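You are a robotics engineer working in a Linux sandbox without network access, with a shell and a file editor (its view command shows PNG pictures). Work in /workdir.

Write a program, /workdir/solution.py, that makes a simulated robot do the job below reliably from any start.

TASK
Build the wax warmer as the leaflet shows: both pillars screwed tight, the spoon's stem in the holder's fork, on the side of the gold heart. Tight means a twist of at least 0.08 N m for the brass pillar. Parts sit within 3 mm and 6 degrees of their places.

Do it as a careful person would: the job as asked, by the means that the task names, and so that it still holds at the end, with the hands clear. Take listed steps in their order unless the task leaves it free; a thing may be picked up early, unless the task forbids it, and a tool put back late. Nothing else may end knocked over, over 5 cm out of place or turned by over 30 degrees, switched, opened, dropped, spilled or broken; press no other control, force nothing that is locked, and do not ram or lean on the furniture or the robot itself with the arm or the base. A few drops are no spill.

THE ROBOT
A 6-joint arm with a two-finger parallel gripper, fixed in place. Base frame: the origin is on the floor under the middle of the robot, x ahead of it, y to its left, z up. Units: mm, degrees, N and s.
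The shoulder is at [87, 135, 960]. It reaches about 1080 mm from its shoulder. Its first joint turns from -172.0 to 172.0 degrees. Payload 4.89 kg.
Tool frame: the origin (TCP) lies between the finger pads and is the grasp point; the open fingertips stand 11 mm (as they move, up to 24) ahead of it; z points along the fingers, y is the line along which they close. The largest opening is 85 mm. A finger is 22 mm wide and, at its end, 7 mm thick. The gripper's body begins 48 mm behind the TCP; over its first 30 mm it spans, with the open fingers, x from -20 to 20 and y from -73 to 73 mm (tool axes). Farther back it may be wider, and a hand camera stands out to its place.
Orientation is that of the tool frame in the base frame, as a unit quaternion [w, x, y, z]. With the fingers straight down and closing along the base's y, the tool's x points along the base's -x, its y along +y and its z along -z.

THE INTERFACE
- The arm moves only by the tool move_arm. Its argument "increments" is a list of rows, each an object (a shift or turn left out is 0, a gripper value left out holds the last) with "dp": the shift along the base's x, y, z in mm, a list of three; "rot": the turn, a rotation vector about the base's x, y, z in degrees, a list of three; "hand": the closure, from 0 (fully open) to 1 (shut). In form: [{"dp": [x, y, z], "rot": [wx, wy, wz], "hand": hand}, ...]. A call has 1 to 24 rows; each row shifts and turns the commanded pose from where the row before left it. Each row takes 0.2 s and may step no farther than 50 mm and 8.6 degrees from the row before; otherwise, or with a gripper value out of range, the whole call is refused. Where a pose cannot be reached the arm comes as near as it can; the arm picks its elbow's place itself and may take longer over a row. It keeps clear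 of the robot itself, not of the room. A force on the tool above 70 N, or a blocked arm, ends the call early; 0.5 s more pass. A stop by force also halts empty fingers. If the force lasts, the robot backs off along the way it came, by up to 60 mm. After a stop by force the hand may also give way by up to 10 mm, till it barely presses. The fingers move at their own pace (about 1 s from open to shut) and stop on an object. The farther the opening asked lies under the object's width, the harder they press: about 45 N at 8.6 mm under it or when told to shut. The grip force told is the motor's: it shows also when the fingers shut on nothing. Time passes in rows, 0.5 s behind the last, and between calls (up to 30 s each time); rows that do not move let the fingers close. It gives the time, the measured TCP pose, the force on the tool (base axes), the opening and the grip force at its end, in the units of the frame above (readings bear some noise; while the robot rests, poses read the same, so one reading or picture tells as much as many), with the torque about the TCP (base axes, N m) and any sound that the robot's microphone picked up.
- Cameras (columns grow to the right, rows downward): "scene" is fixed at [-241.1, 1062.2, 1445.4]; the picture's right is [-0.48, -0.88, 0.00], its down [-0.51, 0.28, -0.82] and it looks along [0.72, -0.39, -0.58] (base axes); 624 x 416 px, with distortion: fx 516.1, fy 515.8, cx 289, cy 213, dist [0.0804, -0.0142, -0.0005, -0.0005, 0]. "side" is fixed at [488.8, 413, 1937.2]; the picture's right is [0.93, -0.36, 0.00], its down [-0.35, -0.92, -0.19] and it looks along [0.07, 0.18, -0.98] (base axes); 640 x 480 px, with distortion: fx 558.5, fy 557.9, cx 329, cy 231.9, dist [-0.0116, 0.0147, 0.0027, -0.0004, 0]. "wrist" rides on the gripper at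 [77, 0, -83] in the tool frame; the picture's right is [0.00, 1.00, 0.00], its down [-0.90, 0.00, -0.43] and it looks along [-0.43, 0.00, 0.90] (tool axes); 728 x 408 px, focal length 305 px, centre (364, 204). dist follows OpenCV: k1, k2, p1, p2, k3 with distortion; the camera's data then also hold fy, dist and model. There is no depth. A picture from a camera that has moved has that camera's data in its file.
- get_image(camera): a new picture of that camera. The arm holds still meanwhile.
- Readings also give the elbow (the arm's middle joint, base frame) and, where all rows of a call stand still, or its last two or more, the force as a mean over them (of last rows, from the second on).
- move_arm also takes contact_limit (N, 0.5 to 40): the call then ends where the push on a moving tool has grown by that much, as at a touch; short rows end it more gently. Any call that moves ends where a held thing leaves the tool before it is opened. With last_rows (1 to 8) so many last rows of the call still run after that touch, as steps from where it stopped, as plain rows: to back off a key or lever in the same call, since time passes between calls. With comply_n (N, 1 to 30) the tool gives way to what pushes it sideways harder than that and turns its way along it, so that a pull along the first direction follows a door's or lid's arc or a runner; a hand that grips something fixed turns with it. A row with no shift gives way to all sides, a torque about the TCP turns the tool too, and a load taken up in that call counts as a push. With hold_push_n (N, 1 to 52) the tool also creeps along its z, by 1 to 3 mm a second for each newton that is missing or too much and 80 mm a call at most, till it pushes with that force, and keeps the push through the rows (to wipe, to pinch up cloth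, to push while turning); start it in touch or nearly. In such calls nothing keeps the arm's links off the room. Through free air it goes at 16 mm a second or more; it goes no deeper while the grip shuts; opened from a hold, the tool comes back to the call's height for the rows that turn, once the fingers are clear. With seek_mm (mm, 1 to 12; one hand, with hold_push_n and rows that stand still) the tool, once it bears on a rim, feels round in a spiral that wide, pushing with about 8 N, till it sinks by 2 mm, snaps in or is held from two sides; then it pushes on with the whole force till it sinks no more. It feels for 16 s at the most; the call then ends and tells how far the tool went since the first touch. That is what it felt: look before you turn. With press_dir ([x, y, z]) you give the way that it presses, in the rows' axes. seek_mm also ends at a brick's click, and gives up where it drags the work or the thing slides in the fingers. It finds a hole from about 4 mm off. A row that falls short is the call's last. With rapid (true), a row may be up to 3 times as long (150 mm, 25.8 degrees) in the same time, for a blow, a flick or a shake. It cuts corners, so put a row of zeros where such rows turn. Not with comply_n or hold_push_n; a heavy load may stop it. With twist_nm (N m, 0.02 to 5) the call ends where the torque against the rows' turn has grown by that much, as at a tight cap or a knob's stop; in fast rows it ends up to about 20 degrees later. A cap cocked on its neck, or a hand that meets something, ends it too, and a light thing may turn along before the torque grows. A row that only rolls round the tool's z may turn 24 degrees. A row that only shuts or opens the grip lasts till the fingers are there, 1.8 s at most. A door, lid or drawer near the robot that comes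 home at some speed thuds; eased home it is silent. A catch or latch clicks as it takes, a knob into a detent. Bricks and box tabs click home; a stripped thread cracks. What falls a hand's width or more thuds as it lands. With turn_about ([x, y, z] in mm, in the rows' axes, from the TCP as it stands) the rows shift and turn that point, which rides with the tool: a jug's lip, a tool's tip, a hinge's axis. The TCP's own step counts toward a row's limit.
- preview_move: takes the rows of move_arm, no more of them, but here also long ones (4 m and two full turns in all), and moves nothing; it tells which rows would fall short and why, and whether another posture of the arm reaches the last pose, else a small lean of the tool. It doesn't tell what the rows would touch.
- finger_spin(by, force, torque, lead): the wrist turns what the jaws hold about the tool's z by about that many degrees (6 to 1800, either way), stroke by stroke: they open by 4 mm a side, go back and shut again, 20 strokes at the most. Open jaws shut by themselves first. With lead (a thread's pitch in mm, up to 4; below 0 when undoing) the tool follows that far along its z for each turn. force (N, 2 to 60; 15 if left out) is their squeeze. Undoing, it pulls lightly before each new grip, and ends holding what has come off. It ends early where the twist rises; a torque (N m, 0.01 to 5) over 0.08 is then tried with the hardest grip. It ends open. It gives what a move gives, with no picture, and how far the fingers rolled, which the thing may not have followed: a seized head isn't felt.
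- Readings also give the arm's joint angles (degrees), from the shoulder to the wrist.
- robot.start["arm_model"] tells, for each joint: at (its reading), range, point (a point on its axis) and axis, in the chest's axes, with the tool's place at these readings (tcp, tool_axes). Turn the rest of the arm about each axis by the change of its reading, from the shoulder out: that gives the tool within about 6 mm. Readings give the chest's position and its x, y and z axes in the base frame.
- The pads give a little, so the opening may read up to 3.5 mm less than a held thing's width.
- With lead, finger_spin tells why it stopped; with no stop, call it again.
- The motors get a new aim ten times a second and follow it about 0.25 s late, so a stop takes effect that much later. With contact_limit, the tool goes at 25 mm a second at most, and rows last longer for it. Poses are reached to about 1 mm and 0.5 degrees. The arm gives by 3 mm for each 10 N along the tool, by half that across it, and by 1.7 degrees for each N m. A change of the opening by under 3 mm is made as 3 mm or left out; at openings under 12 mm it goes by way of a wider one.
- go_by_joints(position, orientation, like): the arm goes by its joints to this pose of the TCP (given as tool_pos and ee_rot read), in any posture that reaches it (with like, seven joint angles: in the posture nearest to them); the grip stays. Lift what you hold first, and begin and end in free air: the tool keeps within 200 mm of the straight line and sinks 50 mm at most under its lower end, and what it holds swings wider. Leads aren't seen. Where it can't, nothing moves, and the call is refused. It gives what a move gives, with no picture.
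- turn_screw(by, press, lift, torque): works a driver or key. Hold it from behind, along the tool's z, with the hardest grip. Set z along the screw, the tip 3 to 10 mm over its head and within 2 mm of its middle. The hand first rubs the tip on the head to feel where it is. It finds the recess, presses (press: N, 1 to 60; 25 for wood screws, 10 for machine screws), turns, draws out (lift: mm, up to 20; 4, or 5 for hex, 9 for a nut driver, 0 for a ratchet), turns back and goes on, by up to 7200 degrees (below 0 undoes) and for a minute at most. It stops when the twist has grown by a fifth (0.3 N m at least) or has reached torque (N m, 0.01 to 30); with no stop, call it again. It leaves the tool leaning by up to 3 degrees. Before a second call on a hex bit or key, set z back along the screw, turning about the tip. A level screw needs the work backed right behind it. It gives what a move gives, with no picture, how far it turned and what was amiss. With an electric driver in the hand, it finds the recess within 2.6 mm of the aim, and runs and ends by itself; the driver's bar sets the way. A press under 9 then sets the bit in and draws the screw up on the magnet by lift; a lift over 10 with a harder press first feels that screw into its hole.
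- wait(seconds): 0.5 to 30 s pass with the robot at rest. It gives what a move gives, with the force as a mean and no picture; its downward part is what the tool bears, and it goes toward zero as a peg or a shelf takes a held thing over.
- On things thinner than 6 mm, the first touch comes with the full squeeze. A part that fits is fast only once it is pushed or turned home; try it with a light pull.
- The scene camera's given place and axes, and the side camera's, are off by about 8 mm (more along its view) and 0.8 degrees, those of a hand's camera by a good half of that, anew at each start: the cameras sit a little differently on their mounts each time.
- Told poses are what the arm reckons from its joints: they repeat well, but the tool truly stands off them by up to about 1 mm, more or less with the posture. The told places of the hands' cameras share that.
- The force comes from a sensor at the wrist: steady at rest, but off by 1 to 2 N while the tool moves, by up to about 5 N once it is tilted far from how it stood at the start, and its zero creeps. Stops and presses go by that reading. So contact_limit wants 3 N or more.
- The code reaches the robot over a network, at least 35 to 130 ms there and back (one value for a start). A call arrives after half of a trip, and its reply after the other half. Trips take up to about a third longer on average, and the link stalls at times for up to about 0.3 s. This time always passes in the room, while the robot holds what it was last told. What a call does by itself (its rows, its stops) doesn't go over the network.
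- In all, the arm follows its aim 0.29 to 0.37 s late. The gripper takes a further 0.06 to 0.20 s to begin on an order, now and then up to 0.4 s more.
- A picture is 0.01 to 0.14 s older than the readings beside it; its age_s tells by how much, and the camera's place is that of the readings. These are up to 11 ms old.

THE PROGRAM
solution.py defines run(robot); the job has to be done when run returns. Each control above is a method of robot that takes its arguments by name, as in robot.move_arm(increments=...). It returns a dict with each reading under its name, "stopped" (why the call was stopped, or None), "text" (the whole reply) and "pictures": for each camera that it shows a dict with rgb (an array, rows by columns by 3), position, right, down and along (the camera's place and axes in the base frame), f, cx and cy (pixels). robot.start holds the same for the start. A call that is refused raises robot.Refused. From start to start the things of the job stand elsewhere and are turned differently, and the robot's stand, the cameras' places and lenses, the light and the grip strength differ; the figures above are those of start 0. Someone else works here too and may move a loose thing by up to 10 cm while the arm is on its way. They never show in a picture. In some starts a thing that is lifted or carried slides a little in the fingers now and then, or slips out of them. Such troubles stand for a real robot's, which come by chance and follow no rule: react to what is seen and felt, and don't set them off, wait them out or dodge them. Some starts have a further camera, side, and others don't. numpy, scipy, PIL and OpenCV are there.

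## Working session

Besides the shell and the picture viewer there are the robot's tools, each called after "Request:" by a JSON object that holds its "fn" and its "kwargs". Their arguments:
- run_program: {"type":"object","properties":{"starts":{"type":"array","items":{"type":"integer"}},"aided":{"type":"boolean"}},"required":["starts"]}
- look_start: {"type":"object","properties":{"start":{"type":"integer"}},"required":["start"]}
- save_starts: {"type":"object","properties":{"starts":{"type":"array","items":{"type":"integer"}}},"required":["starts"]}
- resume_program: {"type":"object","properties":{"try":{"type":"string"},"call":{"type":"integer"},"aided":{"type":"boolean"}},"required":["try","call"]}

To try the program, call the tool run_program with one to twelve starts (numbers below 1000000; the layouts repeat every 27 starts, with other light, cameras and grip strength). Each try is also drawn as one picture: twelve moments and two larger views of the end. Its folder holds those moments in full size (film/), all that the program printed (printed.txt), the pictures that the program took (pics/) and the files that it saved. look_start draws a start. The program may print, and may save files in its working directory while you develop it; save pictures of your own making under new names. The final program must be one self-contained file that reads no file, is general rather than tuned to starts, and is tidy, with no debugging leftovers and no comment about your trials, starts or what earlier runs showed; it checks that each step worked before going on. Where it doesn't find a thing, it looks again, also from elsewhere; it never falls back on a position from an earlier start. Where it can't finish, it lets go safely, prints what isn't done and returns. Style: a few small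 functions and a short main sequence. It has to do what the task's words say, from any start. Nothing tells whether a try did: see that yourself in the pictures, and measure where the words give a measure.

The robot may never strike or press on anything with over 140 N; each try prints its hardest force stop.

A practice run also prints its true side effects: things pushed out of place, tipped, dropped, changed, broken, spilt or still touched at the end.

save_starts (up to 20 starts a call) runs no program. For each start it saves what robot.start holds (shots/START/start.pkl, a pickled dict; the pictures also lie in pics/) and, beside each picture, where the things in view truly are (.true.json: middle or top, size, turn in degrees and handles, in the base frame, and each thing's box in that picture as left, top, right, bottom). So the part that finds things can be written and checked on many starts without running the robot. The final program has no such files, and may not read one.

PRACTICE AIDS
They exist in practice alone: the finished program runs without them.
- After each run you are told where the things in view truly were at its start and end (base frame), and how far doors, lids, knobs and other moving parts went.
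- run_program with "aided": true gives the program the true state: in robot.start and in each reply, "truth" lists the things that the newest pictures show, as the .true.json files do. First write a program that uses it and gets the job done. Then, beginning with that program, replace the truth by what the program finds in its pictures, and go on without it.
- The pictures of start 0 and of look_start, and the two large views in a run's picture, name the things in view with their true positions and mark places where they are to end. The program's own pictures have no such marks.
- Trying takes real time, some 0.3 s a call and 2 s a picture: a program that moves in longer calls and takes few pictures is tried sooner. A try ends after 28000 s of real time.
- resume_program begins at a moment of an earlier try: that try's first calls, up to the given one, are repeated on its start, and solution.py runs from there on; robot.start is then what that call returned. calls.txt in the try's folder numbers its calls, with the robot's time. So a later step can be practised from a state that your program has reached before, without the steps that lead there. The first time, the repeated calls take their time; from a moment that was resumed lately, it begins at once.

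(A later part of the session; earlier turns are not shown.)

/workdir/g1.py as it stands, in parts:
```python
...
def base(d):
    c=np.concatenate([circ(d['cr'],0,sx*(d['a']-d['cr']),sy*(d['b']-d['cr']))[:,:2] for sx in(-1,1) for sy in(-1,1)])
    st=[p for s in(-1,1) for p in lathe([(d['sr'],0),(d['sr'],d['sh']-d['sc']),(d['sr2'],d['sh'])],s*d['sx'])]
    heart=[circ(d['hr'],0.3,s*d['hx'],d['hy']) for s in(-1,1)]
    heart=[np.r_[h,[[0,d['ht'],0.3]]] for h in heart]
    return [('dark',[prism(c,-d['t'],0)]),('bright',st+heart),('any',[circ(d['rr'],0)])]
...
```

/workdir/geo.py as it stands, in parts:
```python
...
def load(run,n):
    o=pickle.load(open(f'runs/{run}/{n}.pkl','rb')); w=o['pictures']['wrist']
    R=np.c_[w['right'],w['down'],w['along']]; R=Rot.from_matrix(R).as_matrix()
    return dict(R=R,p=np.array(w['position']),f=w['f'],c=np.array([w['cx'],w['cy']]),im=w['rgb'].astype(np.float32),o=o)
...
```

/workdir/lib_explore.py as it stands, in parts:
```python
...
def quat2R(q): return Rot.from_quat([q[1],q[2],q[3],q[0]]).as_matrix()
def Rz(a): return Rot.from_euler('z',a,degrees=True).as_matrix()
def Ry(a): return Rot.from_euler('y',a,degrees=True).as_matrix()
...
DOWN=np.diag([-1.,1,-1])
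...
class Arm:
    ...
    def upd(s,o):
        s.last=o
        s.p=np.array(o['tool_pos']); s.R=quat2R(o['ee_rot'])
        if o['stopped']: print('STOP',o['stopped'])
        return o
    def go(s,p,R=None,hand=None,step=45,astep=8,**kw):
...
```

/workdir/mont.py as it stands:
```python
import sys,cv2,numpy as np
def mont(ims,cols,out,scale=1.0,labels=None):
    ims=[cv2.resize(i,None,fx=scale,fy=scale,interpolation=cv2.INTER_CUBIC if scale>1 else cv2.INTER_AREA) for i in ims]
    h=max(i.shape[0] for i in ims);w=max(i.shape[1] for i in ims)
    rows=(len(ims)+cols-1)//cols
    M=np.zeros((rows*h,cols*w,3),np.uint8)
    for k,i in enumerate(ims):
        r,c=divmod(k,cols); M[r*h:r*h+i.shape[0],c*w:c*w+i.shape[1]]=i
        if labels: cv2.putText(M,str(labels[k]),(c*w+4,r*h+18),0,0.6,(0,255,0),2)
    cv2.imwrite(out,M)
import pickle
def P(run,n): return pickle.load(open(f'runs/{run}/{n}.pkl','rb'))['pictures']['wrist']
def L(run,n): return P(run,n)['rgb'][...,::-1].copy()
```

View /workdir/v/a.png

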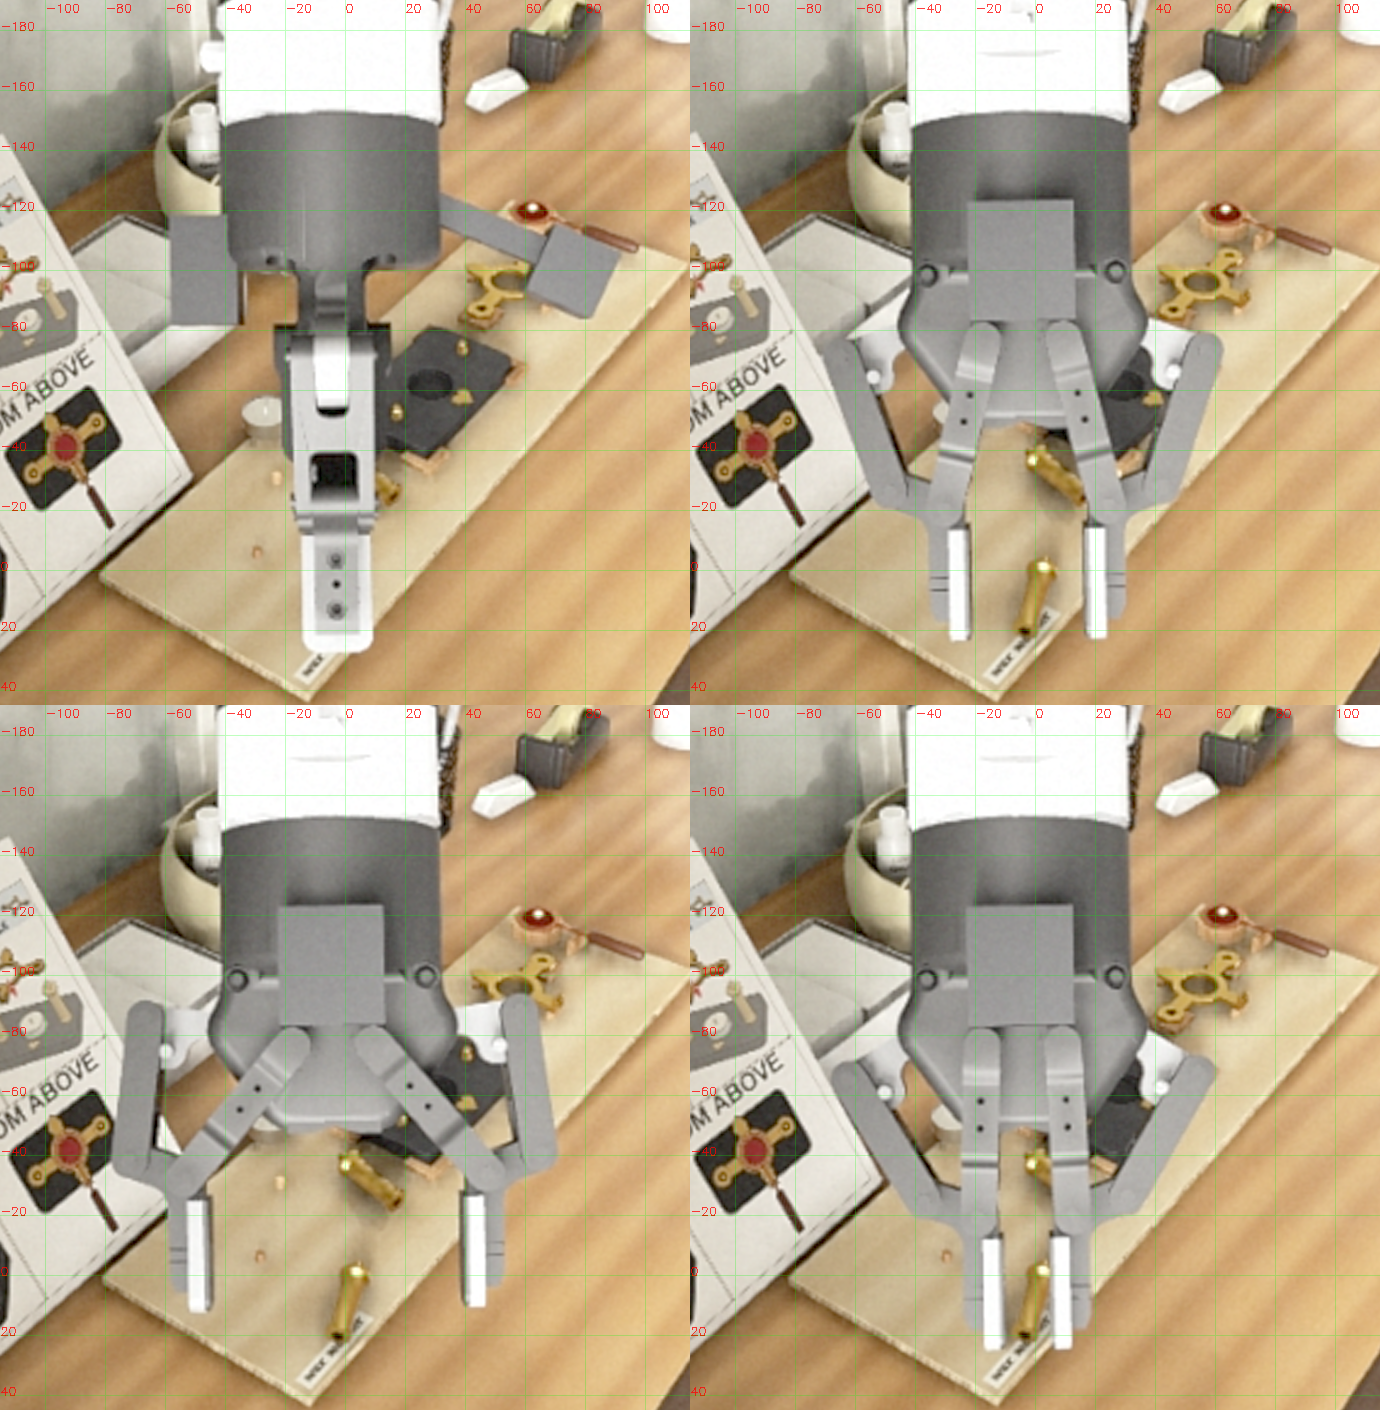

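```bash
cd /workdir; cat lib_explore.py > solution.py; cat >> solution.py <<'E'
def run(robot):
    np.set_printoptions(precision=2,suppress=True)
    a=Arm(robot)
    p=np.array([560,600,880.]); R=Rz(45)@DOWN
    def show(tag,o): print(tag,np.array(o['tool_pos'])-p,Rot.from_matrix(quat2R(o['ee_rot'])@R.T).as_rotvec(degrees=True),o['time'])
    show('go',a.go(p,R))
    for i in range(2): show('wait',robot.wait(seconds=0.5))
    for i in range(3): show('zero',robot.move_arm(increments=[{}]))
    for d in [0.3,0.3,0.3,0.3,-0.3,-0.3,-0.3,-0.3,1,1,-1,-1,5,-5]:
        show(f'x{d}',robot.move_arm(increments=[{'dp':[d,0,0]}]))
    for d in [0.3,0.3,-0.3,-0.3,5,-5,30,-30]:
        show(f'y{d}',robot.move_arm(increments=[{'dp':[0,d,0]}]))
    show('wait',robot.wait(seconds=0.5))
    for d in [0.3,0.3,-0.3,-0.3,5,-5,30,-30]:
        show(f'z{d}',robot.move_arm(increments=[{'dp':[0,0,d]},{}]))
    for d in [0.3,0.3,-0.3,-0.3,8,-8]:
        show(f'rz{d}',robot.move_arm(increments=[{'rot':[0,0,d]},{}]))
    for k in range(6):
        o=a.upd(robot.wait(seconds=0.5)); c=robot.get_image(camera='wrist')['pictures']['wrist']
        print(a.R.T@(c['position']-a.p),a.R.T@c['along']*100,a.R.T@c['right']*100)
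        a.go(p+[0,0,30],Rz(45+(k-2.5)*40)@Ry(-10*(k%3))@DOWN)
E
```

```text
(no output)
```

Request:
{"fn": "run_program", "kwargs": {"starts": [2], "aided": true}}

```text
start 2: the program ran to its end; ended at 66 s after 61 calls; force stops 0; side effects: none; picture: runs/007_start2/film.png
truly, at the start (base frame, mm): tea light middle [554.0, 757.0, 767.0], turned 128.0 degrees; brass spoon holder middle [691.0, 514.0, 773.0], turned -45.0 degrees; copper melting spoon middle [759.0, 436.0, 773.0], turned -45.0 degrees; brass pillar middle [356.0, 725.0, 769.0], turned 157.0 degrees; brass pillar middle [474.0, 690.0, 769.0], turned -147.0 degrees; iron warmer base middle [562.0, 619.0, 772.0], turned -45.0 degrees
truly, at the end (base frame, mm): tea light middle [554.0, 757.0, 767.0], turned 128.0 degrees; brass spoon holder middle [691.0, 514.0, 773.0], turned -45.0 degrees; copper melting spoon middle [759.0, 436.0, 773.0], turned -45.0 degrees; brass pillar middle [356.0, 725.0, 769.0], turned 157.0 degrees; brass pillar middle [474.0, 690.0, 769.0], turned -147.0 degrees; iron warmer base middle [562.0, 619.0, 772.0], turned -45.0 degrees; wax warmer board middle [562.0, 619.0, 762.0], turned -45.0 degrees; glitter jar middle [829.0, 624.0, 806.0], turned -45.0 degrees; ink dauber middle [806.0, 709.0, 809.0], turned -45.0 degrees; memo block middle [735.0, 835.0, 780.0], turned -45.0 degrees; note tray middle [707.0, 863.0, 777.0], turned -45.0 degrees; memo block middle [680.0, 890.0, 785.0], turned -45.0 degrees; tool carousel turntable middle [891.0, 686.0, 800.0], turned to -0.0 degrees (shut 0.0, open 360.0); paint bottle middle [868.0, 771.0, 828.0], turned -45.0 degrees; paint bottle middle [914.0, 601.0, 828.0], turned -45.0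 degrees; tool carousel middle [891.0, 686.0, 757.0], turned -45.0 degrees
truly, parts that move: tool carousel turntable turns from 0 (shut) to 360 (open) degrees: -0 at the start, -0 to -0 on the way, -0 at the end
go [ 0.2 -0.2 -0.6] [-0.21 -0.09  0.03] 2.5
wait [ 0.2 -0.4 -0.3] [-0.06 -0.15  0.03] 3.6
wait [ 0.1 -0.4 -0.3] [-0.06 -0.15  0.03] 4.7
zero [ 0.1 -0.4 -0.3] [-0.06 -0.15  0.03] 5.7
zero [ 0.1 -0.4 -0.3] [-0.06 -0.15  0.03] 6.6
zero [ 0.1 -0.4 -0.3] [-0.06 -0.15  0.03] 7.6
x0.3 [ 0.2 -0.4 -0.3] [-0.06 -0.15  0.03] 8.5
x0.3 [ 0.8 -0.3  0. ] [-0.06 -0.15  0.03] 9.5
x0.3 [ 0.6 -0.2  0.1] [-0.06 -0.15  0.03] 10.4
x0.3 [ 0.6 -0.2  0. ] [-0.06 -0.15  0.03] 11.4
x-0.3 [ 0.6 -0.2  0. ] [-0.06 -0.15  0.03] 12.3
x-0.3 [ 0.6 -0.2  0. ] [-0.06 -0.15  0.03] 13.3
x-0.3 [ 0.6 -0.2  0. ] [-0.06 -0.15  0.03] 14.2
x-0.3 [-0.4 -0.2 -0.2] [-0.06 -0.15  0.03] 15.2
x1 [ 0.8 -0.3 -0.2] [-0.06 -0.15  0.03] 16.1
x1 [ 1.7 -0.5 -0.2] [-0.06 -0.15  0.03] 17.1
x-1 [ 0.8 -0.3 -0.3] [-0.06 -0.15  0.03] 18.0
x-1 [ 0.1 -0.2 -0.3] [-0.06 -0.15  0.03] 18.9
x5 [4.9 0.2 0.2] [-0.17 -0.19  0.03] 19.9
x-5 [ 0.3 -0.1 -0.2] [-0.06 -0.15  0.03] 20.8
y0.3 [ 0.3 -0.1 -0.1] [-0.06 -0.15  0.03] 21.8
y0.3 [ 0.3 -0.1 -0.1] [-0.06 -0.15  0.03] 22.7
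y-0.3 [ 0.3 -0.1 -0.1] [-0.06 -0.15  0.03] 23.7
y-0.3 [ 0.3 -0.1 -0.1] [-0.06 -0.15  0.03] 24.8
y5 [-0.1  4.3 -0.2] [-0.17 -0.19  0.03] 25.7
y-5 [ 0.1 -0.5 -0.2] [-0.06 -0.15  0.03] 26.7
y30 [-0.5 29.7  0.1] [-0.17 -0.19  0.03] 27.6
y-30 [ 0.2 -0.1 -0.3] [ 0.09 -0.21  0.03] 28.6
wait [ 0.  -0.4 -0.1] [-0.06 -0.15  0.03] 29.7
z0.3 [ 0.  -0.4 -0.1] [-0.06 -0.15  0.03] 30.8
z0.3 [ 0.  -0.4 -0.1] [-0.06 -0.15  0.03] 31.9
z-0.3 [ 0.  -0.4 -0.1] [-0.06 -0.15  0.03] 33.1
z-0.3 [ 0.  -0.4 -0.1] [-0.06 -0.15  0.03] 34.2
z5 [-0.2 -0.5  5.3] [-0.06 -0.15  0.03] 35.4
z-5 [-0.1 -0.3  0. ] [-0.06 -0.15  0.03] 36.5
z30 [ 0.  -0.4 30. ] [-0.06 -0.15  0.03] 37.7
z-30 [ 0.1 -0.2 -0.1] [-0.06 -0.15  0.03] 38.8
rz0.3 [ 0.1 -0.2  0.1] [-0.06 -0.15  0.03] 40.0
rz0.3 [ 0.1 -0.2  0.1] [-0.02 -0.26  0.54] 41.1
rz-0.3 [ 0.1 -0.2  0.1] [-0.02 -0.26  0.54] 42.3
rz-0.3 [ 0.1 -0.2  0.1] [-0.02 -0.26  0.03] 43.4
rz8 [ 0.1 -0.2  0.1] [-0.02 -0.26  7.87] 44.6
rz-8 [ 0.2 -0.2  0.2] [-0.06 -0.15  0.13] 45.7
[ 77.62  -0.39 -84.18] [-43.15  -0.16  90.21] [ -0.08 100.     0.15]
[ 76.96  -0.72 -84.07] [-43.04   0.15  90.26] [  0.01 100.    -0.15]
[ 76.86  -0.72 -83.91] [-43.1    0.14  90.24] [  0.06 100.    -0.13]
[ 77.15  -0.33 -83.92] [-43.08  -0.18  90.25] [ -0.04 100.     0.18]
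[ 77.48   0.01 -84.09] [-43.02  -0.12  90.27] [ -0.06 100.     0.11]
[ 77.2    0.42 -83.9 ] [-43.05  -0.02  90.26] [  0.07 100.     0.05]
```

```bash
cd /workdir; cat runs/007_start2/printed.txt
```

```text
go [ 0.2 -0.2 -0.6] [-0.21 -0.09  0.03] 2.5
wait [ 0.2 -0.4 -0.3] [-0.06 -0.15  0.03] 3.6
wait [ 0.1 -0.4 -0.3] [-0.06 -0.15  0.03] 4.7
zero [ 0.1 -0.4 -0.3] [-0.06 -0.15  0.03] 5.7
zero [ 0.1 -0.4 -0.3] [-0.06 -0.15  0.03] 6.6
zero [ 0.1 -0.4 -0.3] [-0.06 -0.15  0.03] 7.6
x0.3 [ 0.2 -0.4 -0.3] [-0.06 -0.15  0.03] 8.5
x0.3 [ 0.8 -0.3  0. ] [-0.06 -0.15  0.03] 9.5
x0.3 [ 0.6 -0.2  0.1] [-0.06 -0.15  0.03] 10.4
x0.3 [ 0.6 -0.2  0. ] [-0.06 -0.15  0.03] 11.4
x-0.3 [ 0.6 -0.2  0. ] [-0.06 -0.15  0.03] 12.3
x-0.3 [ 0.6 -0.2  0. ] [-0.06 -0.15  0.03] 13.3
x-0.3 [ 0.6 -0.2  0. ] [-0.06 -0.15  0.03] 14.2
x-0.3 [-0.4 -0.2 -0.2] [-0.06 -0.15  0.03] 15.2
x1 [ 0.8 -0.3 -0.2] [-0.06 -0.15  0.03] 16.1
x1 [ 1.7 -0.5 -0.2] [-0.06 -0.15  0.03] 17.1
x-1 [ 0.8 -0.3 -0.3] [-0.06 -0.15  0.03] 18.0
x-1 [ 0.1 -0.2 -0.3] [-0.06 -0.15  0.03] 18.9
x5 [4.9 0.2 0.2] [-0.17 -0.19  0.03] 19.9
x-5 [ 0.3 -0.1 -0.2] [-0.06 -0.15  0.03] 20.8
y0.3 [ 0.3 -0.1 -0.1] [-0.06 -0.15  0.03] 21.8
y0.3 [ 0.3 -0.1 -0.1] [-0.06 -0.15  0.03] 22.7
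y-0.3 [ 0.3 -0.1 -0.1] [-0.06 -0.15  0.03] 23.7
y-0.3 [ 0.3 -0.1 -0.1] [-0.06 -0.15  0.03] 24.8
y5 [-0.1  4.3 -0.2] [-0.17 -0.19  0.03] 25.7
y-5 [ 0.1 -0.5 -0.2] [-0.06 -0.15  0.03] 26.7
y30 [-0.5 29.7  0.1] [-0.17 -0.19  0.03] 27.6
y-30 [ 0.2 -0.1 -0.3] [ 0.09 -0.21  0.03] 28.6
wait [ 0.  -0.4 -0.1] [-0.06 -0.15  0.03] 29.7
z0.3 [ 0.  -0.4 -0.1] [-0.06 -0.15  0.03] 30.8
z0.3 [ 0.  -0.4 -0.1] [-0.06 -0.15  0.03] 31.9
z-0.3 [ 0.  -0.4 -0.1] [-0.06 -0.15  0.03] 33.1
z-0.3 [ 0.  -0.4 -0.1] [-0.06 -0.15  0.03] 34.2
z5 [-0.2 -0.5  5.3] [-0.06 -0.15  0.03] 35.4
z-5 [-0.1 -0.3  0. ] [-0.06 -0.15  0.03] 36.5
z30 [ 0.  -0.4 30. ] [-0.06 -0.15  0.03] 37.7
z-30 [ 0.1 -0.2 -0.1] [-0.06 -0.15  0.03] 38.8
rz0.3 [ 0.1 -0.2  0.1] [-0.06 -0.15  0.03] 40.0
rz0.3 [ 0.1 -0.2  0.1] [-0.02 -0.26  0.54] 41.1
rz-0.3 [ 0.1 -0.2  0.1] [-0.02 -0.26  0.54] 42.3
rz-0.3 [ 0.1 -0.2  0.1] [-0.02 -0.26  0.03] 43.4
rz8 [ 0.1 -0.2  0.1] [-0.02 -0.26  7.87] 44.6
rz-8 [ 0.2 -0.2  0.2] [-0.06 -0.15  0.13] 45.7
[ 77.62  -0.39 -84.18] [-43.15  -0.16  90.21] [ -0.08 100.     0.15]
[ 76.96  -0.72 -84.07] [-43.04   0.15  90.26] [  0.01 100.    -0.15]
[ 76.86  -0.72 -83.91] [-43.1    0.14  90.24] [  0.06 100.    -0.13]
[ 77.15  -0.33 -83.92] [-43.08  -0.18  90.25] [ -0.04 100.     0.18]
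[ 77.48   0.01 -84.09] [-43.02  -0.12  90.27] [ -0.06 100.     0.11]
[ 77.2    0.42 -83.9 ] [-43.05  -0.02  90.26] [  0.07 100.     0.05]
```

```bash
cd /workdir
mkdir -p src; cat > src/a_head.py <<'E'
import cv2
import numpy as np
from scipy.ndimage import gaussian_filter1d, map_coordinates
from scipy.optimize import least_squares
from scipy.spatial.transform import Rotation

X, Y, Z = np.eye(3)


class Trouble(Exception):
    """A step did not go as it should have."""


# ---------------------------------------------------------------- poses (4 x 4, mm and degrees)

def pose(at=(0, 0, 0), turn=(0, 0, 0)):
    """The pose with this origin and rotation vector; both may be stacks."""
    turn = np.asarray(turn, float)
    T = np.tile(np.eye(4), turn.shape[:-1] + (1, 1))
    T[..., :3, :3] = Rotation.from_rotvec(turn, degrees=True).as_matrix()
    T[..., :3, 3] = at
    return T


def turn(axis, angle):
    return pose(turn=np.multiply.outer(angle, axis))


def turn_of(T):
    return Rotation.from_matrix(T[..., :3, :3]).as_rotvec(degrees=True)


def frame(at, z, x):
    """The pose whose z axis is z and whose x axis is nearest to x."""
    return pose(at, Rotation.align_vectors([z, x], [Z, X], [np.inf, 1])[0].as_rotvec(degrees=True))


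def apply(T, points):
    return np.asarray(points, float) @ np.swapaxes(T[..., :3, :3], -1, -2) + T[..., None, :3, 3]


def spot(T, point=(0, 0, 0)):
    return T[..., :3, :3] @ np.asarray(point, float) + T[..., :3, 3]


def raised(T, height):
    return pose(height * Z) @ T


def angle(a, b):
    return np.degrees(np.arccos(np.clip(np.sum(a * b, -1), -1, 1)))


inv, norm = np.linalg.inv, np.linalg.norm
DOWN = turn(Y, 180)  # the tool's attitude with the fingers down and the camera towards -x


E
cat > src/c_arm.py <<'E'
# ---------------------------------------------------------------- the arm

class Kinematics:
    """The arm's joints, from the model that the robot gives of itself."""

    def __init__(self, start):
        model = start["arm_model"]
        self.live = [i for i, axis in enumerate(model["axis"]) if np.any(axis)]
        self.rest, self.range, self.axes, points = (
            np.array(model[key])[self.live] for key in ("at", "range", "axis", "point"))
        self.points = points + start["chest position"]
        self.tool = frame(np.add(model["tcp"], start["chest position"]),
                          model["tool_axes"][2], model["tool_axes"][0])

    def forward(self, joints):
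        """Tool poses, and each joint's point and axis, for a stack of joint angles."""
        T, points, axes = np.eye(4), [], []
        for point, axis, change in zip(self.points, self.axes, (joints - self.rest).T):
            T = T @ pose(point) @ turn(axis, change) @ pose(-point)
            points.append(spot(T, point))
            axes.append(T[:, :3, :3] @ axis)
        return T @ self.tool, np.stack(points, 1), np.stack(axes, 1)

    def inverse(self, goals):
        """Joint angles for a stack of tool poses, and which of them lie well within reach."""
        goals = np.asarray(goals)
        bearing = lambda T: np.degrees(np.arctan2(T[..., 1, 3], T[..., 0, 3]))
        joints = np.tile([0.0, 45, 70, 110, 90, 0], (len(goals), 1))
        joints[:, 0] = bearing(goals) - 7
        for step in range(25):
            T, points, axes = self.forward(joints)
            if step == 0:
                side = np.swapaxes(T[:, :3, :3], 1, 2) @ goals[:, :3, :3]
                joints[:, 5] = np.degrees(np.arctan2(side[:, 1, 0] - side[:, 0, 1], side[:, 0, 0] + side[:, 1, 1]))
                continue
            error = np.c_[spot(goals) - spot(T), 200 * np.radians(turn_of(goals @ inv(T)))]
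            J = np.concatenate([np.cross(axes, spot(T)[:, None] - points), 200 * axes], 2)
            change = np.linalg.solve(J @ np.swapaxes(J, 1, 2) + 25 * np.eye(6), J @ error[..., None])
            joints += np.clip(np.degrees(change[..., 0]), -20, 20)
            joints[:, 2] = np.maximum(joints[:, 2], 8)
        joints[:, 5] = (joints[:, 5] + 180) % 360 - 180
        inside = (joints > self.range[:, 0] + [5, 5, 14, 5, 5, 5]) & (joints < self.range[:, 1] - 5)
        return joints, (norm(error, axis=1) < 0.5) & inside.all(1) & (np.abs(joints[:, 4] - 90) < 68)


class Arm:
    """Moves the tool, and keeps its commanded pose (aim) and the last readings."""

    def __init__(self, robot):
        self.robot, self.kin = robot, Kinematics(robot.start)
        self.note(robot.start, lost=True)

    def note(self, reply, lost=False):
        w, x, y, z = reply["ee_rot"]
        self.reply = reply
        self.tool = pose(reply["tool_pos"], Rotation.from_quat([x, y, z, w]).as_rotvec(degrees=True))
        self.opening = reply["opening"]
        if lost:
            self.aim = self.tool

    def follow(self, path, opening=None, **options):
        """Runs through these poses, one to a row; False if the arm stopped or fell short."""
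        for first in range(0, len(path), 24):
            rows = []
            for T in path[first:first + 24]:
                rows.append({"dp": (spot(T) - spot(self.aim)).tolist(), "rot": turn_of(T @ inv(self.aim)).tolist()})
                self.aim = T
            if opening is not None:
                rows[0]["hand"] = float(np.clip(1 - opening / 85, 0, 1))
            reply = self.robot.move_arm(increments=rows, **options)
            halted = bool(reply["stopped"]) or any(key.startswith("out of reach") for key in reply)
            self.note(reply, lost=halted)
            if halted:
                return False
        return True

    def line(self, goal, step=30, **options):
        shift, swing = spot(goal) - spot(self.aim), turn_of(goal @ inv(self.aim))
        count = int(np.ceil(max(norm(shift) / step, norm(swing) / 6, 1)))
        parts = np.arange(1, count + 1)[:, None] / count
        path = pose(turn=parts * swing) @ self.aim
        path[:, :3, 3] = spot(self.aim) + parts * shift
        return self.follow(path, **options)

    def route(self, start, goal):
        """Poses from start to goal with the joints turning evenly, never below the straight line."""
        (first, last), _ = self.kin.inverse([start, goal])
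        for count in range(2, 200):
            parts = np.linspace(0, 1, count)[:, None]
            path = self.kin.forward(first + parts * (last - first))[0]
            path[:, 2, 3] = np.maximum(path[:, 2, 3], np.linspace(start[2, 3], goal[2, 3], count))
            path[0], path[-1] = start, goal
            if (norm(np.diff(spot(path), axis=0), axis=1).max() < 35
                    and norm(turn_of(path[1:] @ inv(path[:-1])), axis=1).max() < 8):
                return path[1:]
        raise Trouble("there is no way to that pose")

    def grip(self, opening):
        self.follow([self.aim], opening=opening)
        return self.opening

    def settle(self):
        self.note(self.robot.wait(seconds=0.5))


E
cat > src/x_dev.py <<'E'
import pickle
np.set_printoptions(precision=2,suppress=True,linewidth=170)
def brief(o):
    return ' | '.join(l for l in o['text'].split('\n') if not l.startswith(('chest','elbow','joints allow','ee_rot','joint angles')))
def pic(a,name,cam='wrist'):
    o=a.robot.get_image(camera=cam); o['aim']=a.aim; o['tool']=a.tool; o['opening']=a.opening
    pickle.dump(o,open(f'{name}.pkl','wb')); return o
def tr(o,name): return [(t['centre'],t['yaw'],t['tilt']) for t in o.get('truth',[]) if t['name']==name]
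E
cat src/a_head.py src/c_arm.py src/x_dev.py > solution.py; cat >> solution.py <<'E'
def run(robot):
    a=Arm(robot)
    go=lambda T,**k: a.follow(a.route(a.aim,T),**k)
    B=pose([561.9,618.3,776.0],Z*-44.7)
    ax=np.array([0.926,-0.375,0.055]); P=frame(np.array([355.3,723.2,770.6])-32.5*ax,ax,-Z)
    G=frame([0,0,29],-.5*Z+.866*X,Z)@pose([-2.2,0,-18.4])
    go(raised(P@G,100),opening=38); a.line(raised(P@G,20)); a.line(P@G,contact_limit=6); a.grip(0); print(brief(a.reply))
    a.line(raised(P@G,100))
    S=B@pose([-50,0,0])@turn(Z,55)
    print(a.kin.inverse([S@G]))
    go(raised(S@G,90)); a.line(raised(S@G,16)); a.settle(); o=pic(a,'over'); print(brief(a.reply),tr(o,'brass pillar'),spot(S),spot(S@G))
    a.line(S@G,step=1,contact_limit=5); print(brief(a.reply)); print('foot h',spot(a.tool)-spot(S@G)); o=pic(a,'down'); print(tr(o,'brass pillar'))
    a.grip(38); print(brief(a.reply)); o=pic(a,'open'); print(tr(o,'brass pillar'))
    a.line(a.aim@pose(-50*Z)); a.line(raised(a.aim,60)); o=pic(a,'back'); print(tr(o,'brass pillar'))
    S=B@pose([-50,0,0])@turn(Z,90)@DOWN
    go(raised(S,120)); o=pic(a,'above'); print(tr(o,'brass pillar'))
E
python3 - <<'E'
import pickle,time
exec(open('solution.py').read())
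s=pickle.load(open('shots/2/start.pkl','rb')); k=Kinematics(s)
print(k.forward(np.array([[49.9,53.0,67.1,111.3,64.4,-110.4],[45.7,51.5,100.6,211.2,91.2,-175.4]]))[0][:,:3,3])
rng=np.random.default_rng(0); q=rng.uniform([10,20,20,50,30,-168],[70,70,110,215,150,168],(300,6)); T=k.forward(q)[0]
t=time.time(); j,ok=k.inverse(T); print(time.time()-t,ok.mean(),(np.abs(j-q).max(1)<1).mean())
E
```

```text
[[356.69 722.5  788.24]
 [509.06 644.48 839.64]]
0.03384733200073242 0.9933333333333333 0.9933333333333333
```

Request:
{"fn": "run_program", "kwargs": {"starts": [2], "aided": true}}

```text
start 2: the program ran to its end; ended at 30 s after 18 calls; force stops 0; side effects: none; picture: runs/008_start2/film.png
truly, at the start (base frame, mm): tea light middle [554.0, 757.0, 767.0], turned 128.0 degrees; brass spoon holder middle [691.0, 514.0, 773.0], turned -45.0 degrees; copper melting spoon middle [759.0, 436.0, 773.0], turned -45.0 degrees; brass pillar middle [356.0, 725.0, 769.0], turned 157.0 degrees; brass pillar middle [474.0, 690.0, 769.0], turned -147.0 degrees; iron warmer base middle [562.0, 619.0, 772.0], turned -45.0 degrees
truly, at the end (base frame, mm): tea light middle [554.0, 757.0, 767.0], turned 128.0 degrees; brass spoon holder middle [691.0, 514.0, 773.0], turned -45.0 degrees; copper melting spoon middle [759.0, 436.0, 773.0], turned -45.0 degrees; brass pillar middle [527.0, 654.0, 813.0], turned -159.0 degrees; brass pillar middle [472.0, 693.0, 769.0], turned 133.0 degrees; iron warmer base middle [562.0, 619.0, 772.0], turned -45.0 degrees; wax warmer board middle [562.0, 619.0, 762.0], turned -45.0 degrees; ink dauber middle [806.0, 709.0, 809.0], turned -45.0 degrees; memo block middle [735.0, 835.0, 780.0], turned -45.0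 degrees; memo block middle [680.0, 890.0, 785.0], turned -45.0 degrees; note tray middle [707.0, 863.0, 777.0], turned -45.0 degrees; glitter jar middle [829.0, 624.0, 806.0], turned -45.0 degrees; paint bottle middle [868.0, 771.0, 828.0], turned -45.0 degrees; tool carousel turntable middle [891.0, 686.0, 800.0], turned to -0.0 degrees (shut 0.0, open 360.0); tool carousel middle [891.0, 686.0, 757.0], turned -45.0 degrees; paint bottle middle [914.0, 601.0, 828.0], turned -45.0 degrees
truly, parts that move: tool carousel turntable turns from 0 (shut) to 360 (open) degrees: -0 at the start, -0 to -0 on the way, -0 at the end
time: 9.4 | tool_pos: [357.8, 722.4, 787.6] | force: [0.4, 0.1, 1.1] | mean force: [0.53, 0.04, 1.04] | wrist_torque: [-0.03, 0.0, 0.03] | opening: 15.7 | finger_force: 38.1
(array([[  56.63,   58.57,   87.43,  196.11,  128.79, -152.35]]), array([ True]))
time: 16.9 | tool_pos: [509.5, 650.9, 827.9] | force: [-1.7, -0.8, -1.1] | mean force: [-1.59, -0.73, -1.13] | wrist_torque: [0.09, -0.07, 0.02] | opening: 15.7 | finger_force: 38.0 [([527.0, 654.0, 824.0], -159.0, 0), ([472.0, 693.0, 769.0], 133.0, 86)] [526.36 653.47 776.  ] [509.6  650.42 812.29]
time: 20.3 | tool_pos: [509.4, 651.1, 816.0] | force: [-2.0, -0.7, -0.4] | wrist_torque: [0.09, -0.11, 0.07] | opening: 15.7 | finger_force: 37.7 | stopped in row 13: the force on the tool changed by as much as was asked; the commanded pose now lies on the row's line, as far along as the tool got
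foot h [-0.2   0.68  3.71]
[([527.0, 654.0, 813.0], -159.0, 0), ([472.0, 693.0, 769.0], 133.0, 86)]
time: 21.8 | tool_pos: [509.1, 649.9, 816.2] | force: [-1.9, -1.0, -0.6] | mean force: [-1.87, -0.95, -0.48] | wrist_torque: [0.12, -0.16, 0.04] | opening: 37.5 | finger_force: 0.0
[([527.0, 654.0, 813.0], -159.0, 0), ([472.0, 693.0, 769.0], 133.0, 86)]
[([527.0, 654.0, 813.0], -159.0, 0), ([472.0, 693.0, 769.0], 133.0, 86)]
[([527.0, 654.0, 813.0], -159.0, 0), ([472.0, 693.0, 769.0], 133.0, 86)]
```

```bash
cd /workdir; cat src/a_head.py src/c_arm.py src/x_dev.py > solution.py; cat >> solution.py <<'E'
def run(robot):
    a=Arm(robot)
    B=pose([561.9,618.3,776.0],Z*-44.7)
    S=B@pose([-50,0,0])@turn(Z,90)@DOWN
    a.line(raised(S,100),opening=33); a.line(raised(S,5.5+54+12),contact_limit=5); pic(a,'s0')
    for k in range(8):
        o=robot.finger_spin(by=360,force=20,torque=0.12,lead=1.25); a.note(o,True); print(o['text'].replace('\n',' | ')); print(o['stopped']); o=pic(a,f's{k+1}'); print(tr(o,'brass pillar')[0])
E
```

```text
(no output)
```

Request:
{"fn": "resume_program", "kwargs": {"try": "008_start2", "call": 18, "aided": true}}

```text
start 2: the program ran to its end; ended at 209 s after 19 calls; force stops 0; side effects: none; picture: runs/009_start2/film.png
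truly, at the start (base frame, mm): tea light middle [554.0, 757.0, 767.0], turned 128.0 degrees; brass spoon holder middle [691.0, 514.0, 773.0], turned -45.0 degrees; copper melting spoon middle [759.0, 436.0, 773.0], turned -45.0 degrees; brass pillar middle [356.0, 725.0, 769.0], turned 157.0 degrees; brass pillar middle [474.0, 690.0, 769.0], turned -147.0 degrees; iron warmer base middle [562.0, 619.0, 772.0], turned -45.0 degrees
truly, at the end (base frame, mm): tea light middle [554.0, 757.0, 767.0], turned 128.0 degrees; brass spoon holder middle [691.0, 514.0, 773.0], turned -45.0 degrees; copper melting spoon middle [759.0, 436.0, 773.0], turned -45.0 degrees; brass pillar middle [527.0, 654.0, 808.0], turned -155.0 degrees; brass pillar middle [472.0, 693.0, 769.0], turned 133.0 degrees; iron warmer base middle [562.0, 619.0, 772.0], turned -45.0 degrees; wax warmer board middle [562.0, 619.0, 762.0], turned -45.0 degrees; memo block middle [735.0, 835.0, 780.0], turned -45.0 degrees; note tray middle [707.0, 863.0, 777.0], turned -45.0 degrees; ink dauber middle [806.0, 709.0, 809.0], turned -45.0 degrees; memo block middle [680.0, 890.0, 785.0], turned -45.0 degrees; glitter jar middle [829.0, 624.0, 806.0], turned -45.0 degrees; paint bottle middle [868.0, 771.0, 828.0], turned -45.0 degrees; tool carousel turntable middle [891.0, 686.0, 800.0], turned to -0.0 degrees (shut 0.0, open 360.0); tool carousel middle [891.0, 686.0, 757.0], turned -45.0 degrees; paint bottle middle [914.0, 601.0, 828.0], turned -45.0 degrees
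truly, parts that move: tool carousel turntable turns from 0 (shut) to 360 (open) degrees: -0 at the start, -0 to -0 on the way, -0 at the end
he torque asked for
the twist at the wrist rose to the torque asked for
([527.0, 654.0, 808.0], -154.0, 0)
time: 171.3 | tool_pos: [527.3, 654.2, 844.2] | ee_rot: [-0.014, -0.372, 0.928, 0.006] | force: [0.0, 0.2, 0.0] | mean force: [-0.13, 0.14, -0.05] | wrist_torque: [-0.02, 0.01, 0.01] | opening: 34.0 | finger_force: 0.1 | joint angles: [44.5, 51.1, 0.0, 59.7, 109.6, 88.8, 0.8] | elbow: [291.0, 236.9, 1227.0] | chest position: [-0.0, -0.1, 960.0] | chest axes: [[1.0, 0.0, 0.0], [0.0, 1.0, 0.0], [0.0, 0.0, 1.0]] | fingers rolled: 0.0 | strokes: 2 | stopped: the twist at the wrist rose to the torque asked for
the twist at the wrist rose to the torque asked for
([527.0, 654.0, 808.0], -156.0, 0)
time: 183.3 | tool_pos: [527.3, 654.1, 844.4] | ee_rot: [-0.014, -0.362, 0.932, 0.006] | force: [-0.4, -0.1, -0.1] | mean force: [-0.38, -0.11, -0.05] | wrist_torque: [0.02, -0.06, 0.0] | opening: 34.0 | finger_force: 0.2 | joint angles: [44.5, 51.0, 0.0, 59.7, 109.6, 88.8, 2.0] | elbow: [291.0, 236.9, 1227.0] | chest position: [-0.0, -0.1, 960.0] | chest axes: [[1.0, 0.0, 0.0], [0.0, 1.0, 0.0], [0.0, 0.0, 1.0]] | fingers rolled: 1.0 | strokes: 2 | stopped: the twist at the wrist rose to the torque asked for
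the twist at the wrist rose to the torque asked for
([527.0, 654.0, 808.0], -157.0, 0)
time: 195.8 | tool_pos: [527.2, 654.1, 844.6] | ee_rot: [-0.015, -0.339, 0.941, 0.005] | force: [0.3, 0.0, -0.1] | mean force: [0.15, -0.04, -0.15] | wrist_torque: [0.0, 0.05, 0.01] | opening: 34.0 | finger_force: 0.1 | joint angles: [44.5, 51.1, 0.0, 59.6, 109.4, 88.8, 4.8] | elbow: [291.0, 236.9, 1227.0] | chest position: [-0.0, -0.1, 960.0] | chest axes: [[1.0, 0.0, 0.0], [0.0, 1.0, 0.0], [0.0, 0.0, 1.0]] | fingers rolled: 1.0 | strokes: 2 | stopped: the twist at the wrist rose to the torque asked for
the twist at the wrist rose to the torque asked for
([527.0, 654.0, 808.0], -156.0, 0)
time: 208.5 | tool_pos: [527.4, 654.4, 844.5] | ee_rot: [-0.014, -0.324, 0.946, 0.004] | force: [-0.2, 0.0, -0.3] | mean force: [-0.28, 0.0, -0.08] | wrist_torque: [0.0, -0.04, 0.0] | opening: 33.2 | finger_force: 0.2 | joint angles: [44.5, 51.1, 0.0, 59.6, 109.3, 88.8, 6.7] | elbow: [291.0, 236.9, 1227.0] | chest position: [-0.0, -0.1, 960.0] | chest axes: [[1.0, 0.0, 0.0], [0.0, 1.0, 0.0], [0.0, 0.0, 1.0]] | fingers rolled: 1.0 | strokes: 2 | stopped: the twist at the wrist rose to the torque asked for
the twist at the wrist rose to the torque asked for
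([527.0, 654.0, 808.0], -155.0, 0)
```

```bash
cd /workdir; sed -e 's/| elbow[^|]*|//; s/| chest[^|]*//g; s/| joints allow[^|]*//; s/| ee_rot[^|]*//' $(ls -d runs/* | tail -1)/printed.txt
```

```text
time: 62.3 | tool_pos: [526.9, 654.1, 846.2] | force: [0.1, -0.3, -0.1] | mean force: [-0.02, -0.12, -0.09] | wrist_torque: [0.05, 0.02, 0.0] | opening: 34.3 | finger_force: 0.1 | joint angles: [44.8, 50.4, 0.0, 60.8, 111.0, 89.7, -0.6]  chest position: [-0.0, -0.1, 960.0] | fingers rolled: 360.0 | strokes: 4
None
([527.0, 654.0, 811.0], -159.0, 0)
time: 91.9 | tool_pos: [527.2, 654.5, 845.6] | force: [0.1, -0.2, -0.1] | mean force: [0.08, 0.01, 0.04] | wrist_torque: [0.05, 0.01, -0.01] | opening: 34.3 | finger_force: 0.1 | joint angles: [44.7, 50.6, 0.0, 60.5, 110.7, 89.4, -0.7]  chest position: [-0.0, -0.1, 960.0] | fingers rolled: 360.0 | strokes: 4
None
([527.0, 654.0, 810.0], -157.0, 0)
time: 121.9 | tool_pos: [527.5, 654.8, 845.0] | force: [-0.2, 0.0, 0.1] | mean force: [-0.22, -0.01, -0.17] | wrist_torque: [-0.01, -0.04, 0.0] | opening: 34.3 | finger_force: 0.0 | joint angles: [44.6, 51.0, 0.0, 59.8, 109.9, 89.1, -0.4]  chest position: [-0.0, -0.1, 960.0] | fingers rolled: 360.0 | strokes: 4
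None
([527.0, 654.0, 809.0], -156.0, 0)
time: 158.6 | tool_pos: [527.3, 654.2, 844.1] | force: [-0.1, -0.3, 0.1] | mean force: [-0.1, -0.14, 0.28] | wrist_torque: [0.03, -0.02, 0.0] | opening: 34.0 | finger_force: 0.0 | joint angles: [44.5, 51.1, 0.0, 59.7, 109.6, 88.8, -0.9]  chest position: [-0.0, -0.1, 960.0] | fingers rolled: 331.0 | strokes: 5 | stopped: the twist at the wrist rose to the torque asked for
the twist at the wrist rose to the torque asked for
([527.0, 654.0, 808.0], -154.0, 0)
time: 171.3 | tool_pos: [527.3, 654.2, 844.2] | force: [0.0, 0.2, 0.0] | mean force: [-0.13, 0.14, -0.05] | wrist_torque: [-0.02, 0.01, 0.01] | opening: 34.0 | finger_force: 0.1 | joint angles: [44.5, 51.1, 0.0, 59.7, 109.6, 88.8, 0.8]  chest position: [-0.0, -0.1, 960.0] | fingers rolled: 0.0 | strokes: 2 | stopped: the twist at the wrist rose to the torque asked for
the twist at the wrist rose to the torque asked for
([527.0, 654.0, 808.0], -156.0, 0)
time: 183.3 | tool_pos: [527.3, 654.1, 844.4] | force: [-0.4, -0.1, -0.1] | mean force: [-0.38, -0.11, -0.05] | wrist_torque: [0.02, -0.06, 0.0] | opening: 34.0 | finger_force: 0.2 | joint angles: [44.5, 51.0, 0.0, 59.7, 109.6, 88.8, 2.0]  chest position: [-0.0, -0.1, 960.0] | fingers rolled: 1.0 | strokes: 2 | stopped: the twist at the wrist rose to the torque asked for
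the twist at the wrist rose to the torque asked for
([527.0, 654.0, 808.0], -157.0, 0)
time: 195.8 | tool_pos: [527.2, 654.1, 844.6] | force: [0.3, 0.0, -0.1] | mean force: [0.15, -0.04, -0.15] | wrist_torque: [0.0, 0.05, 0.01] | opening: 34.0 | finger_force: 0.1 | joint angles: [44.5, 51.1, 0.0, 59.6, 109.4, 88.8, 4.8]  chest position: [-0.0, -0.1, 960.0] | fingers rolled: 1.0 | strokes: 2 | stopped: the twist at the wrist rose to the torque asked for
the twist at the wrist rose to the torque asked for
([527.0, 654.0, 808.0], -156.0, 0)
time: 208.5 | tool_pos: [527.4, 654.4, 844.5] | force: [-0.2, 0.0, -0.3] | mean force: [-0.28, 0.0, -0.08] | wrist_torque: [0.0, -0.04, 0.0] | opening: 33.2 | finger_force: 0.2 | joint angles: [44.5, 51.1, 0.0, 59.6, 109.3, 88.8, 6.7]  chest position: [-0.0, -0.1, 960.0] | fingers rolled: 1.0 | strokes: 2 | stopped: the twist at the wrist rose to the torque asked for
the twist at the wrist rose to the torque asked for
([527.0, 654.0, 808.0], -155.0, 0)
```

```bash
cd /workdir; cat src/a_head.py src/c_arm.py src/x_dev.py > solution.py; cat >> solution.py <<'E'
def run(robot):
    a=Arm(robot)
    S=pose([527.2,654.1,844.3])@turn(Z,45)@DOWN
    def undo():
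        a.line(S); a.grip(0); r=[]
        for k in range(9):
            a.follow([a.aim@turn(Z,-0.7)]+[a.aim@turn(Z,-0.7)]*2); r.append(a.reply['wrist_torque'][2])
        print('undo',r); a.grip(33)
    for t in [0.2,0.3,0.45,0.7,1.0]:
        a.line(S)
        o=robot.finger_spin(by=360,force=20,torque=t,lead=1.25); a.note(o,True); print(t,o['text'].split('\n')[-4:],o.get('sound')); o=pic(a,f's'); print(tr(o,'brass pillar')[0])
        if t<0.4: undo()
E
```

```text
(no output)
```

Request:
{"fn": "resume_program", "kwargs": {"try": "009_start2", "call": 29, "aided": true}}

```text
start 2: the program ran to its end; ended at 303 s after 39 calls; force stops 0; side effects: none; picture: runs/010_start2/film.png
truly, at the start (base frame, mm): tea light middle [554.0, 757.0, 767.0], turned 128.0 degrees; brass spoon holder middle [691.0, 514.0, 773.0], turned -45.0 degrees; copper melting spoon middle [759.0, 436.0, 773.0], turned -45.0 degrees; brass pillar middle [356.0, 725.0, 769.0], turned 157.0 degrees; brass pillar middle [474.0, 690.0, 769.0], turned -147.0 degrees; iron warmer base middle [562.0, 619.0, 772.0], turned -45.0 degrees
truly, at the end (base frame, mm): tea light middle [554.0, 757.0, 767.0], turned 128.0 degrees; brass spoon holder middle [691.0, 514.0, 773.0], turned -45.0 degrees; copper melting spoon middle [759.0, 436.0, 773.0], turned -45.0 degrees; brass pillar middle [527.0, 654.0, 808.0], turned -160.0 degrees; brass pillar middle [472.0, 693.0, 769.0], turned 133.0 degrees; iron warmer base middle [562.0, 619.0, 772.0], turned -45.0 degrees; wax warmer board middle [562.0, 619.0, 762.0], turned -45.0 degrees; memo block middle [735.0, 835.0, 780.0], turned -45.0 degrees; note tray middle [707.0, 863.0, 777.0], turned -45.0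 degrees; memo block middle [680.0, 890.0, 785.0], turned -45.0 degrees; ink dauber middle [806.0, 709.0, 809.0], turned -45.0 degrees; glitter jar middle [829.0, 624.0, 806.0], turned -45.0 degrees; paint bottle middle [868.0, 771.0, 828.0], turned -45.0 degrees; tool carousel turntable middle [891.0, 686.0, 800.0], turned to -0.0 degrees (shut 0.0, open 360.0); tool carousel middle [891.0, 686.0, 757.0], turned -45.0 degrees; paint bottle middle [914.0, 601.0, 828.0], turned -45.0 degrees
truly, parts that move: tool carousel turntable turns from 0 (shut) to 360 (open) degrees: -0 at the start, -0 to -0 on the way, -0 at the end
0.2 ['chest axes: [[1.0, 0.0, 0.0], [0.0, 1.0, 0.0], [0.0, 0.0, 1.0]]', 'fingers rolled: 0.0', 'strokes: 2', 'stopped: the twist at the wrist rose to the torque asked for'] None
([527.0, 654.0, 808.0], -158.0, 0)
undo [-0.14, -0.14, -0.14, -0.14, -0.15, -0.14, -0.14, -0.14, -0.13]
0.3 ['chest axes: [[1.0, 0.0, 0.0], [0.0, 1.0, 0.0], [0.0, 0.0, 1.0]]', 'fingers rolled: 9.0', 'strokes: 2', 'stopped: the twist at the wrist rose to the torque asked for'] None
([527.0, 654.0, 808.0], -157.0, 0)
undo [-0.14, -0.13, -0.14, -0.15, -0.13, -0.13, -0.15, -0.14, -0.13]
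0.45 ['chest axes: [[1.0, 0.0, 0.0], [0.0, 1.0, 0.0], [0.0, 0.0, 1.0]]', 'fingers rolled: 33.0', 'strokes: 2', 'stopped: the twist at the wrist rose to the torque asked for'] None
([527.0, 654.0, 808.0], -159.0, 0)
0.7 ['chest position: [-0.0, -0.1, 960.0]', 'chest axes: [[1.0, 0.0, 0.0], [0.0, 1.0, 0.0], [0.0, 0.0, 1.0]]', 'fingers rolled: 360.0', 'strokes: 4'] None
([527.0, 654.0, 808.0], -160.0, 0)
1.0 ['chest position: [-0.0, -0.1, 960.0]', 'chest axes: [[1.0, 0.0, 0.0], [0.0, 1.0, 0.0], [0.0, 0.0, 1.0]]', 'fingers rolled: 360.0', 'strokes: 4'] None
([527.0, 654.0, 808.0], -160.0, 0)
```

```bash
cd /workdir
cat src/a_head.py src/c_arm.py src/x_dev.py > solution.py; cat >> solution.py <<'E'
CAM=frame([77,0,-84],[-0.431,0,0.902],Y)
def view(a,B,target,dist,yaw,pitch,side=0,up=8):
    c=[]
    for dp in (0,8,16,24):
        T=B.copy(); T[:3,3]=target
        T=T@turn(Z,90+yaw)@turn(Y,25.5-pitch-dp)@DOWN@CAM; T[:3,3]=target
        c.append(T@turn(X,up)@pose([side,0,-dist])@turn(X,-up)@inv(CAM))
    ok=a.kin.inverse(c)[1]
    if not ok.any(): print('no view'); return False
    a.follow(a.route(a.aim,c[int(np.argmax(ok))])); a.settle(); return True
def run(robot):
    a=Arm(robot)
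    B=pose([600,570,775],-45*Z)
    view(a,B,spot(B),350,0,25); o=pic(a,'first')
    B=pose(tr(o,'iron warmer base')[0][0]+3*Z,-45*Z)
    T={}
    for k,x in enumerate((-230,0,230)):
        view(a,B,spot(B,[x,0,-16]),380,0,25); o=pic(a,f'survey{k}')
        for t in o['truth']:
            if t['name'] in('tea light','brass pillar','brass spoon holder','copper melting spoon'): T[(t['name'],tuple(t['centre']))]=t
    for k,(yaw,pitch) in enumerate([(-100,25),(-45,48),(0,15),(45,48),(100,25)]):
        if view(a,B,spot(B),200,yaw,pitch,up=4): pic(a,f'cal{k}')
    view(a,B,spot(B),250,0,25)
    for n,(name,c) in enumerate(sorted(T,key=lambda k:spot(inv(B),k[1])[0])):
        for k,s in enumerate((-60,60)):
            if view(a,B,np.array(c),195,0,25,s): pic(a,f'{name.split()[-1]}{n}_{k}')
E
```

```text
(no output)
```

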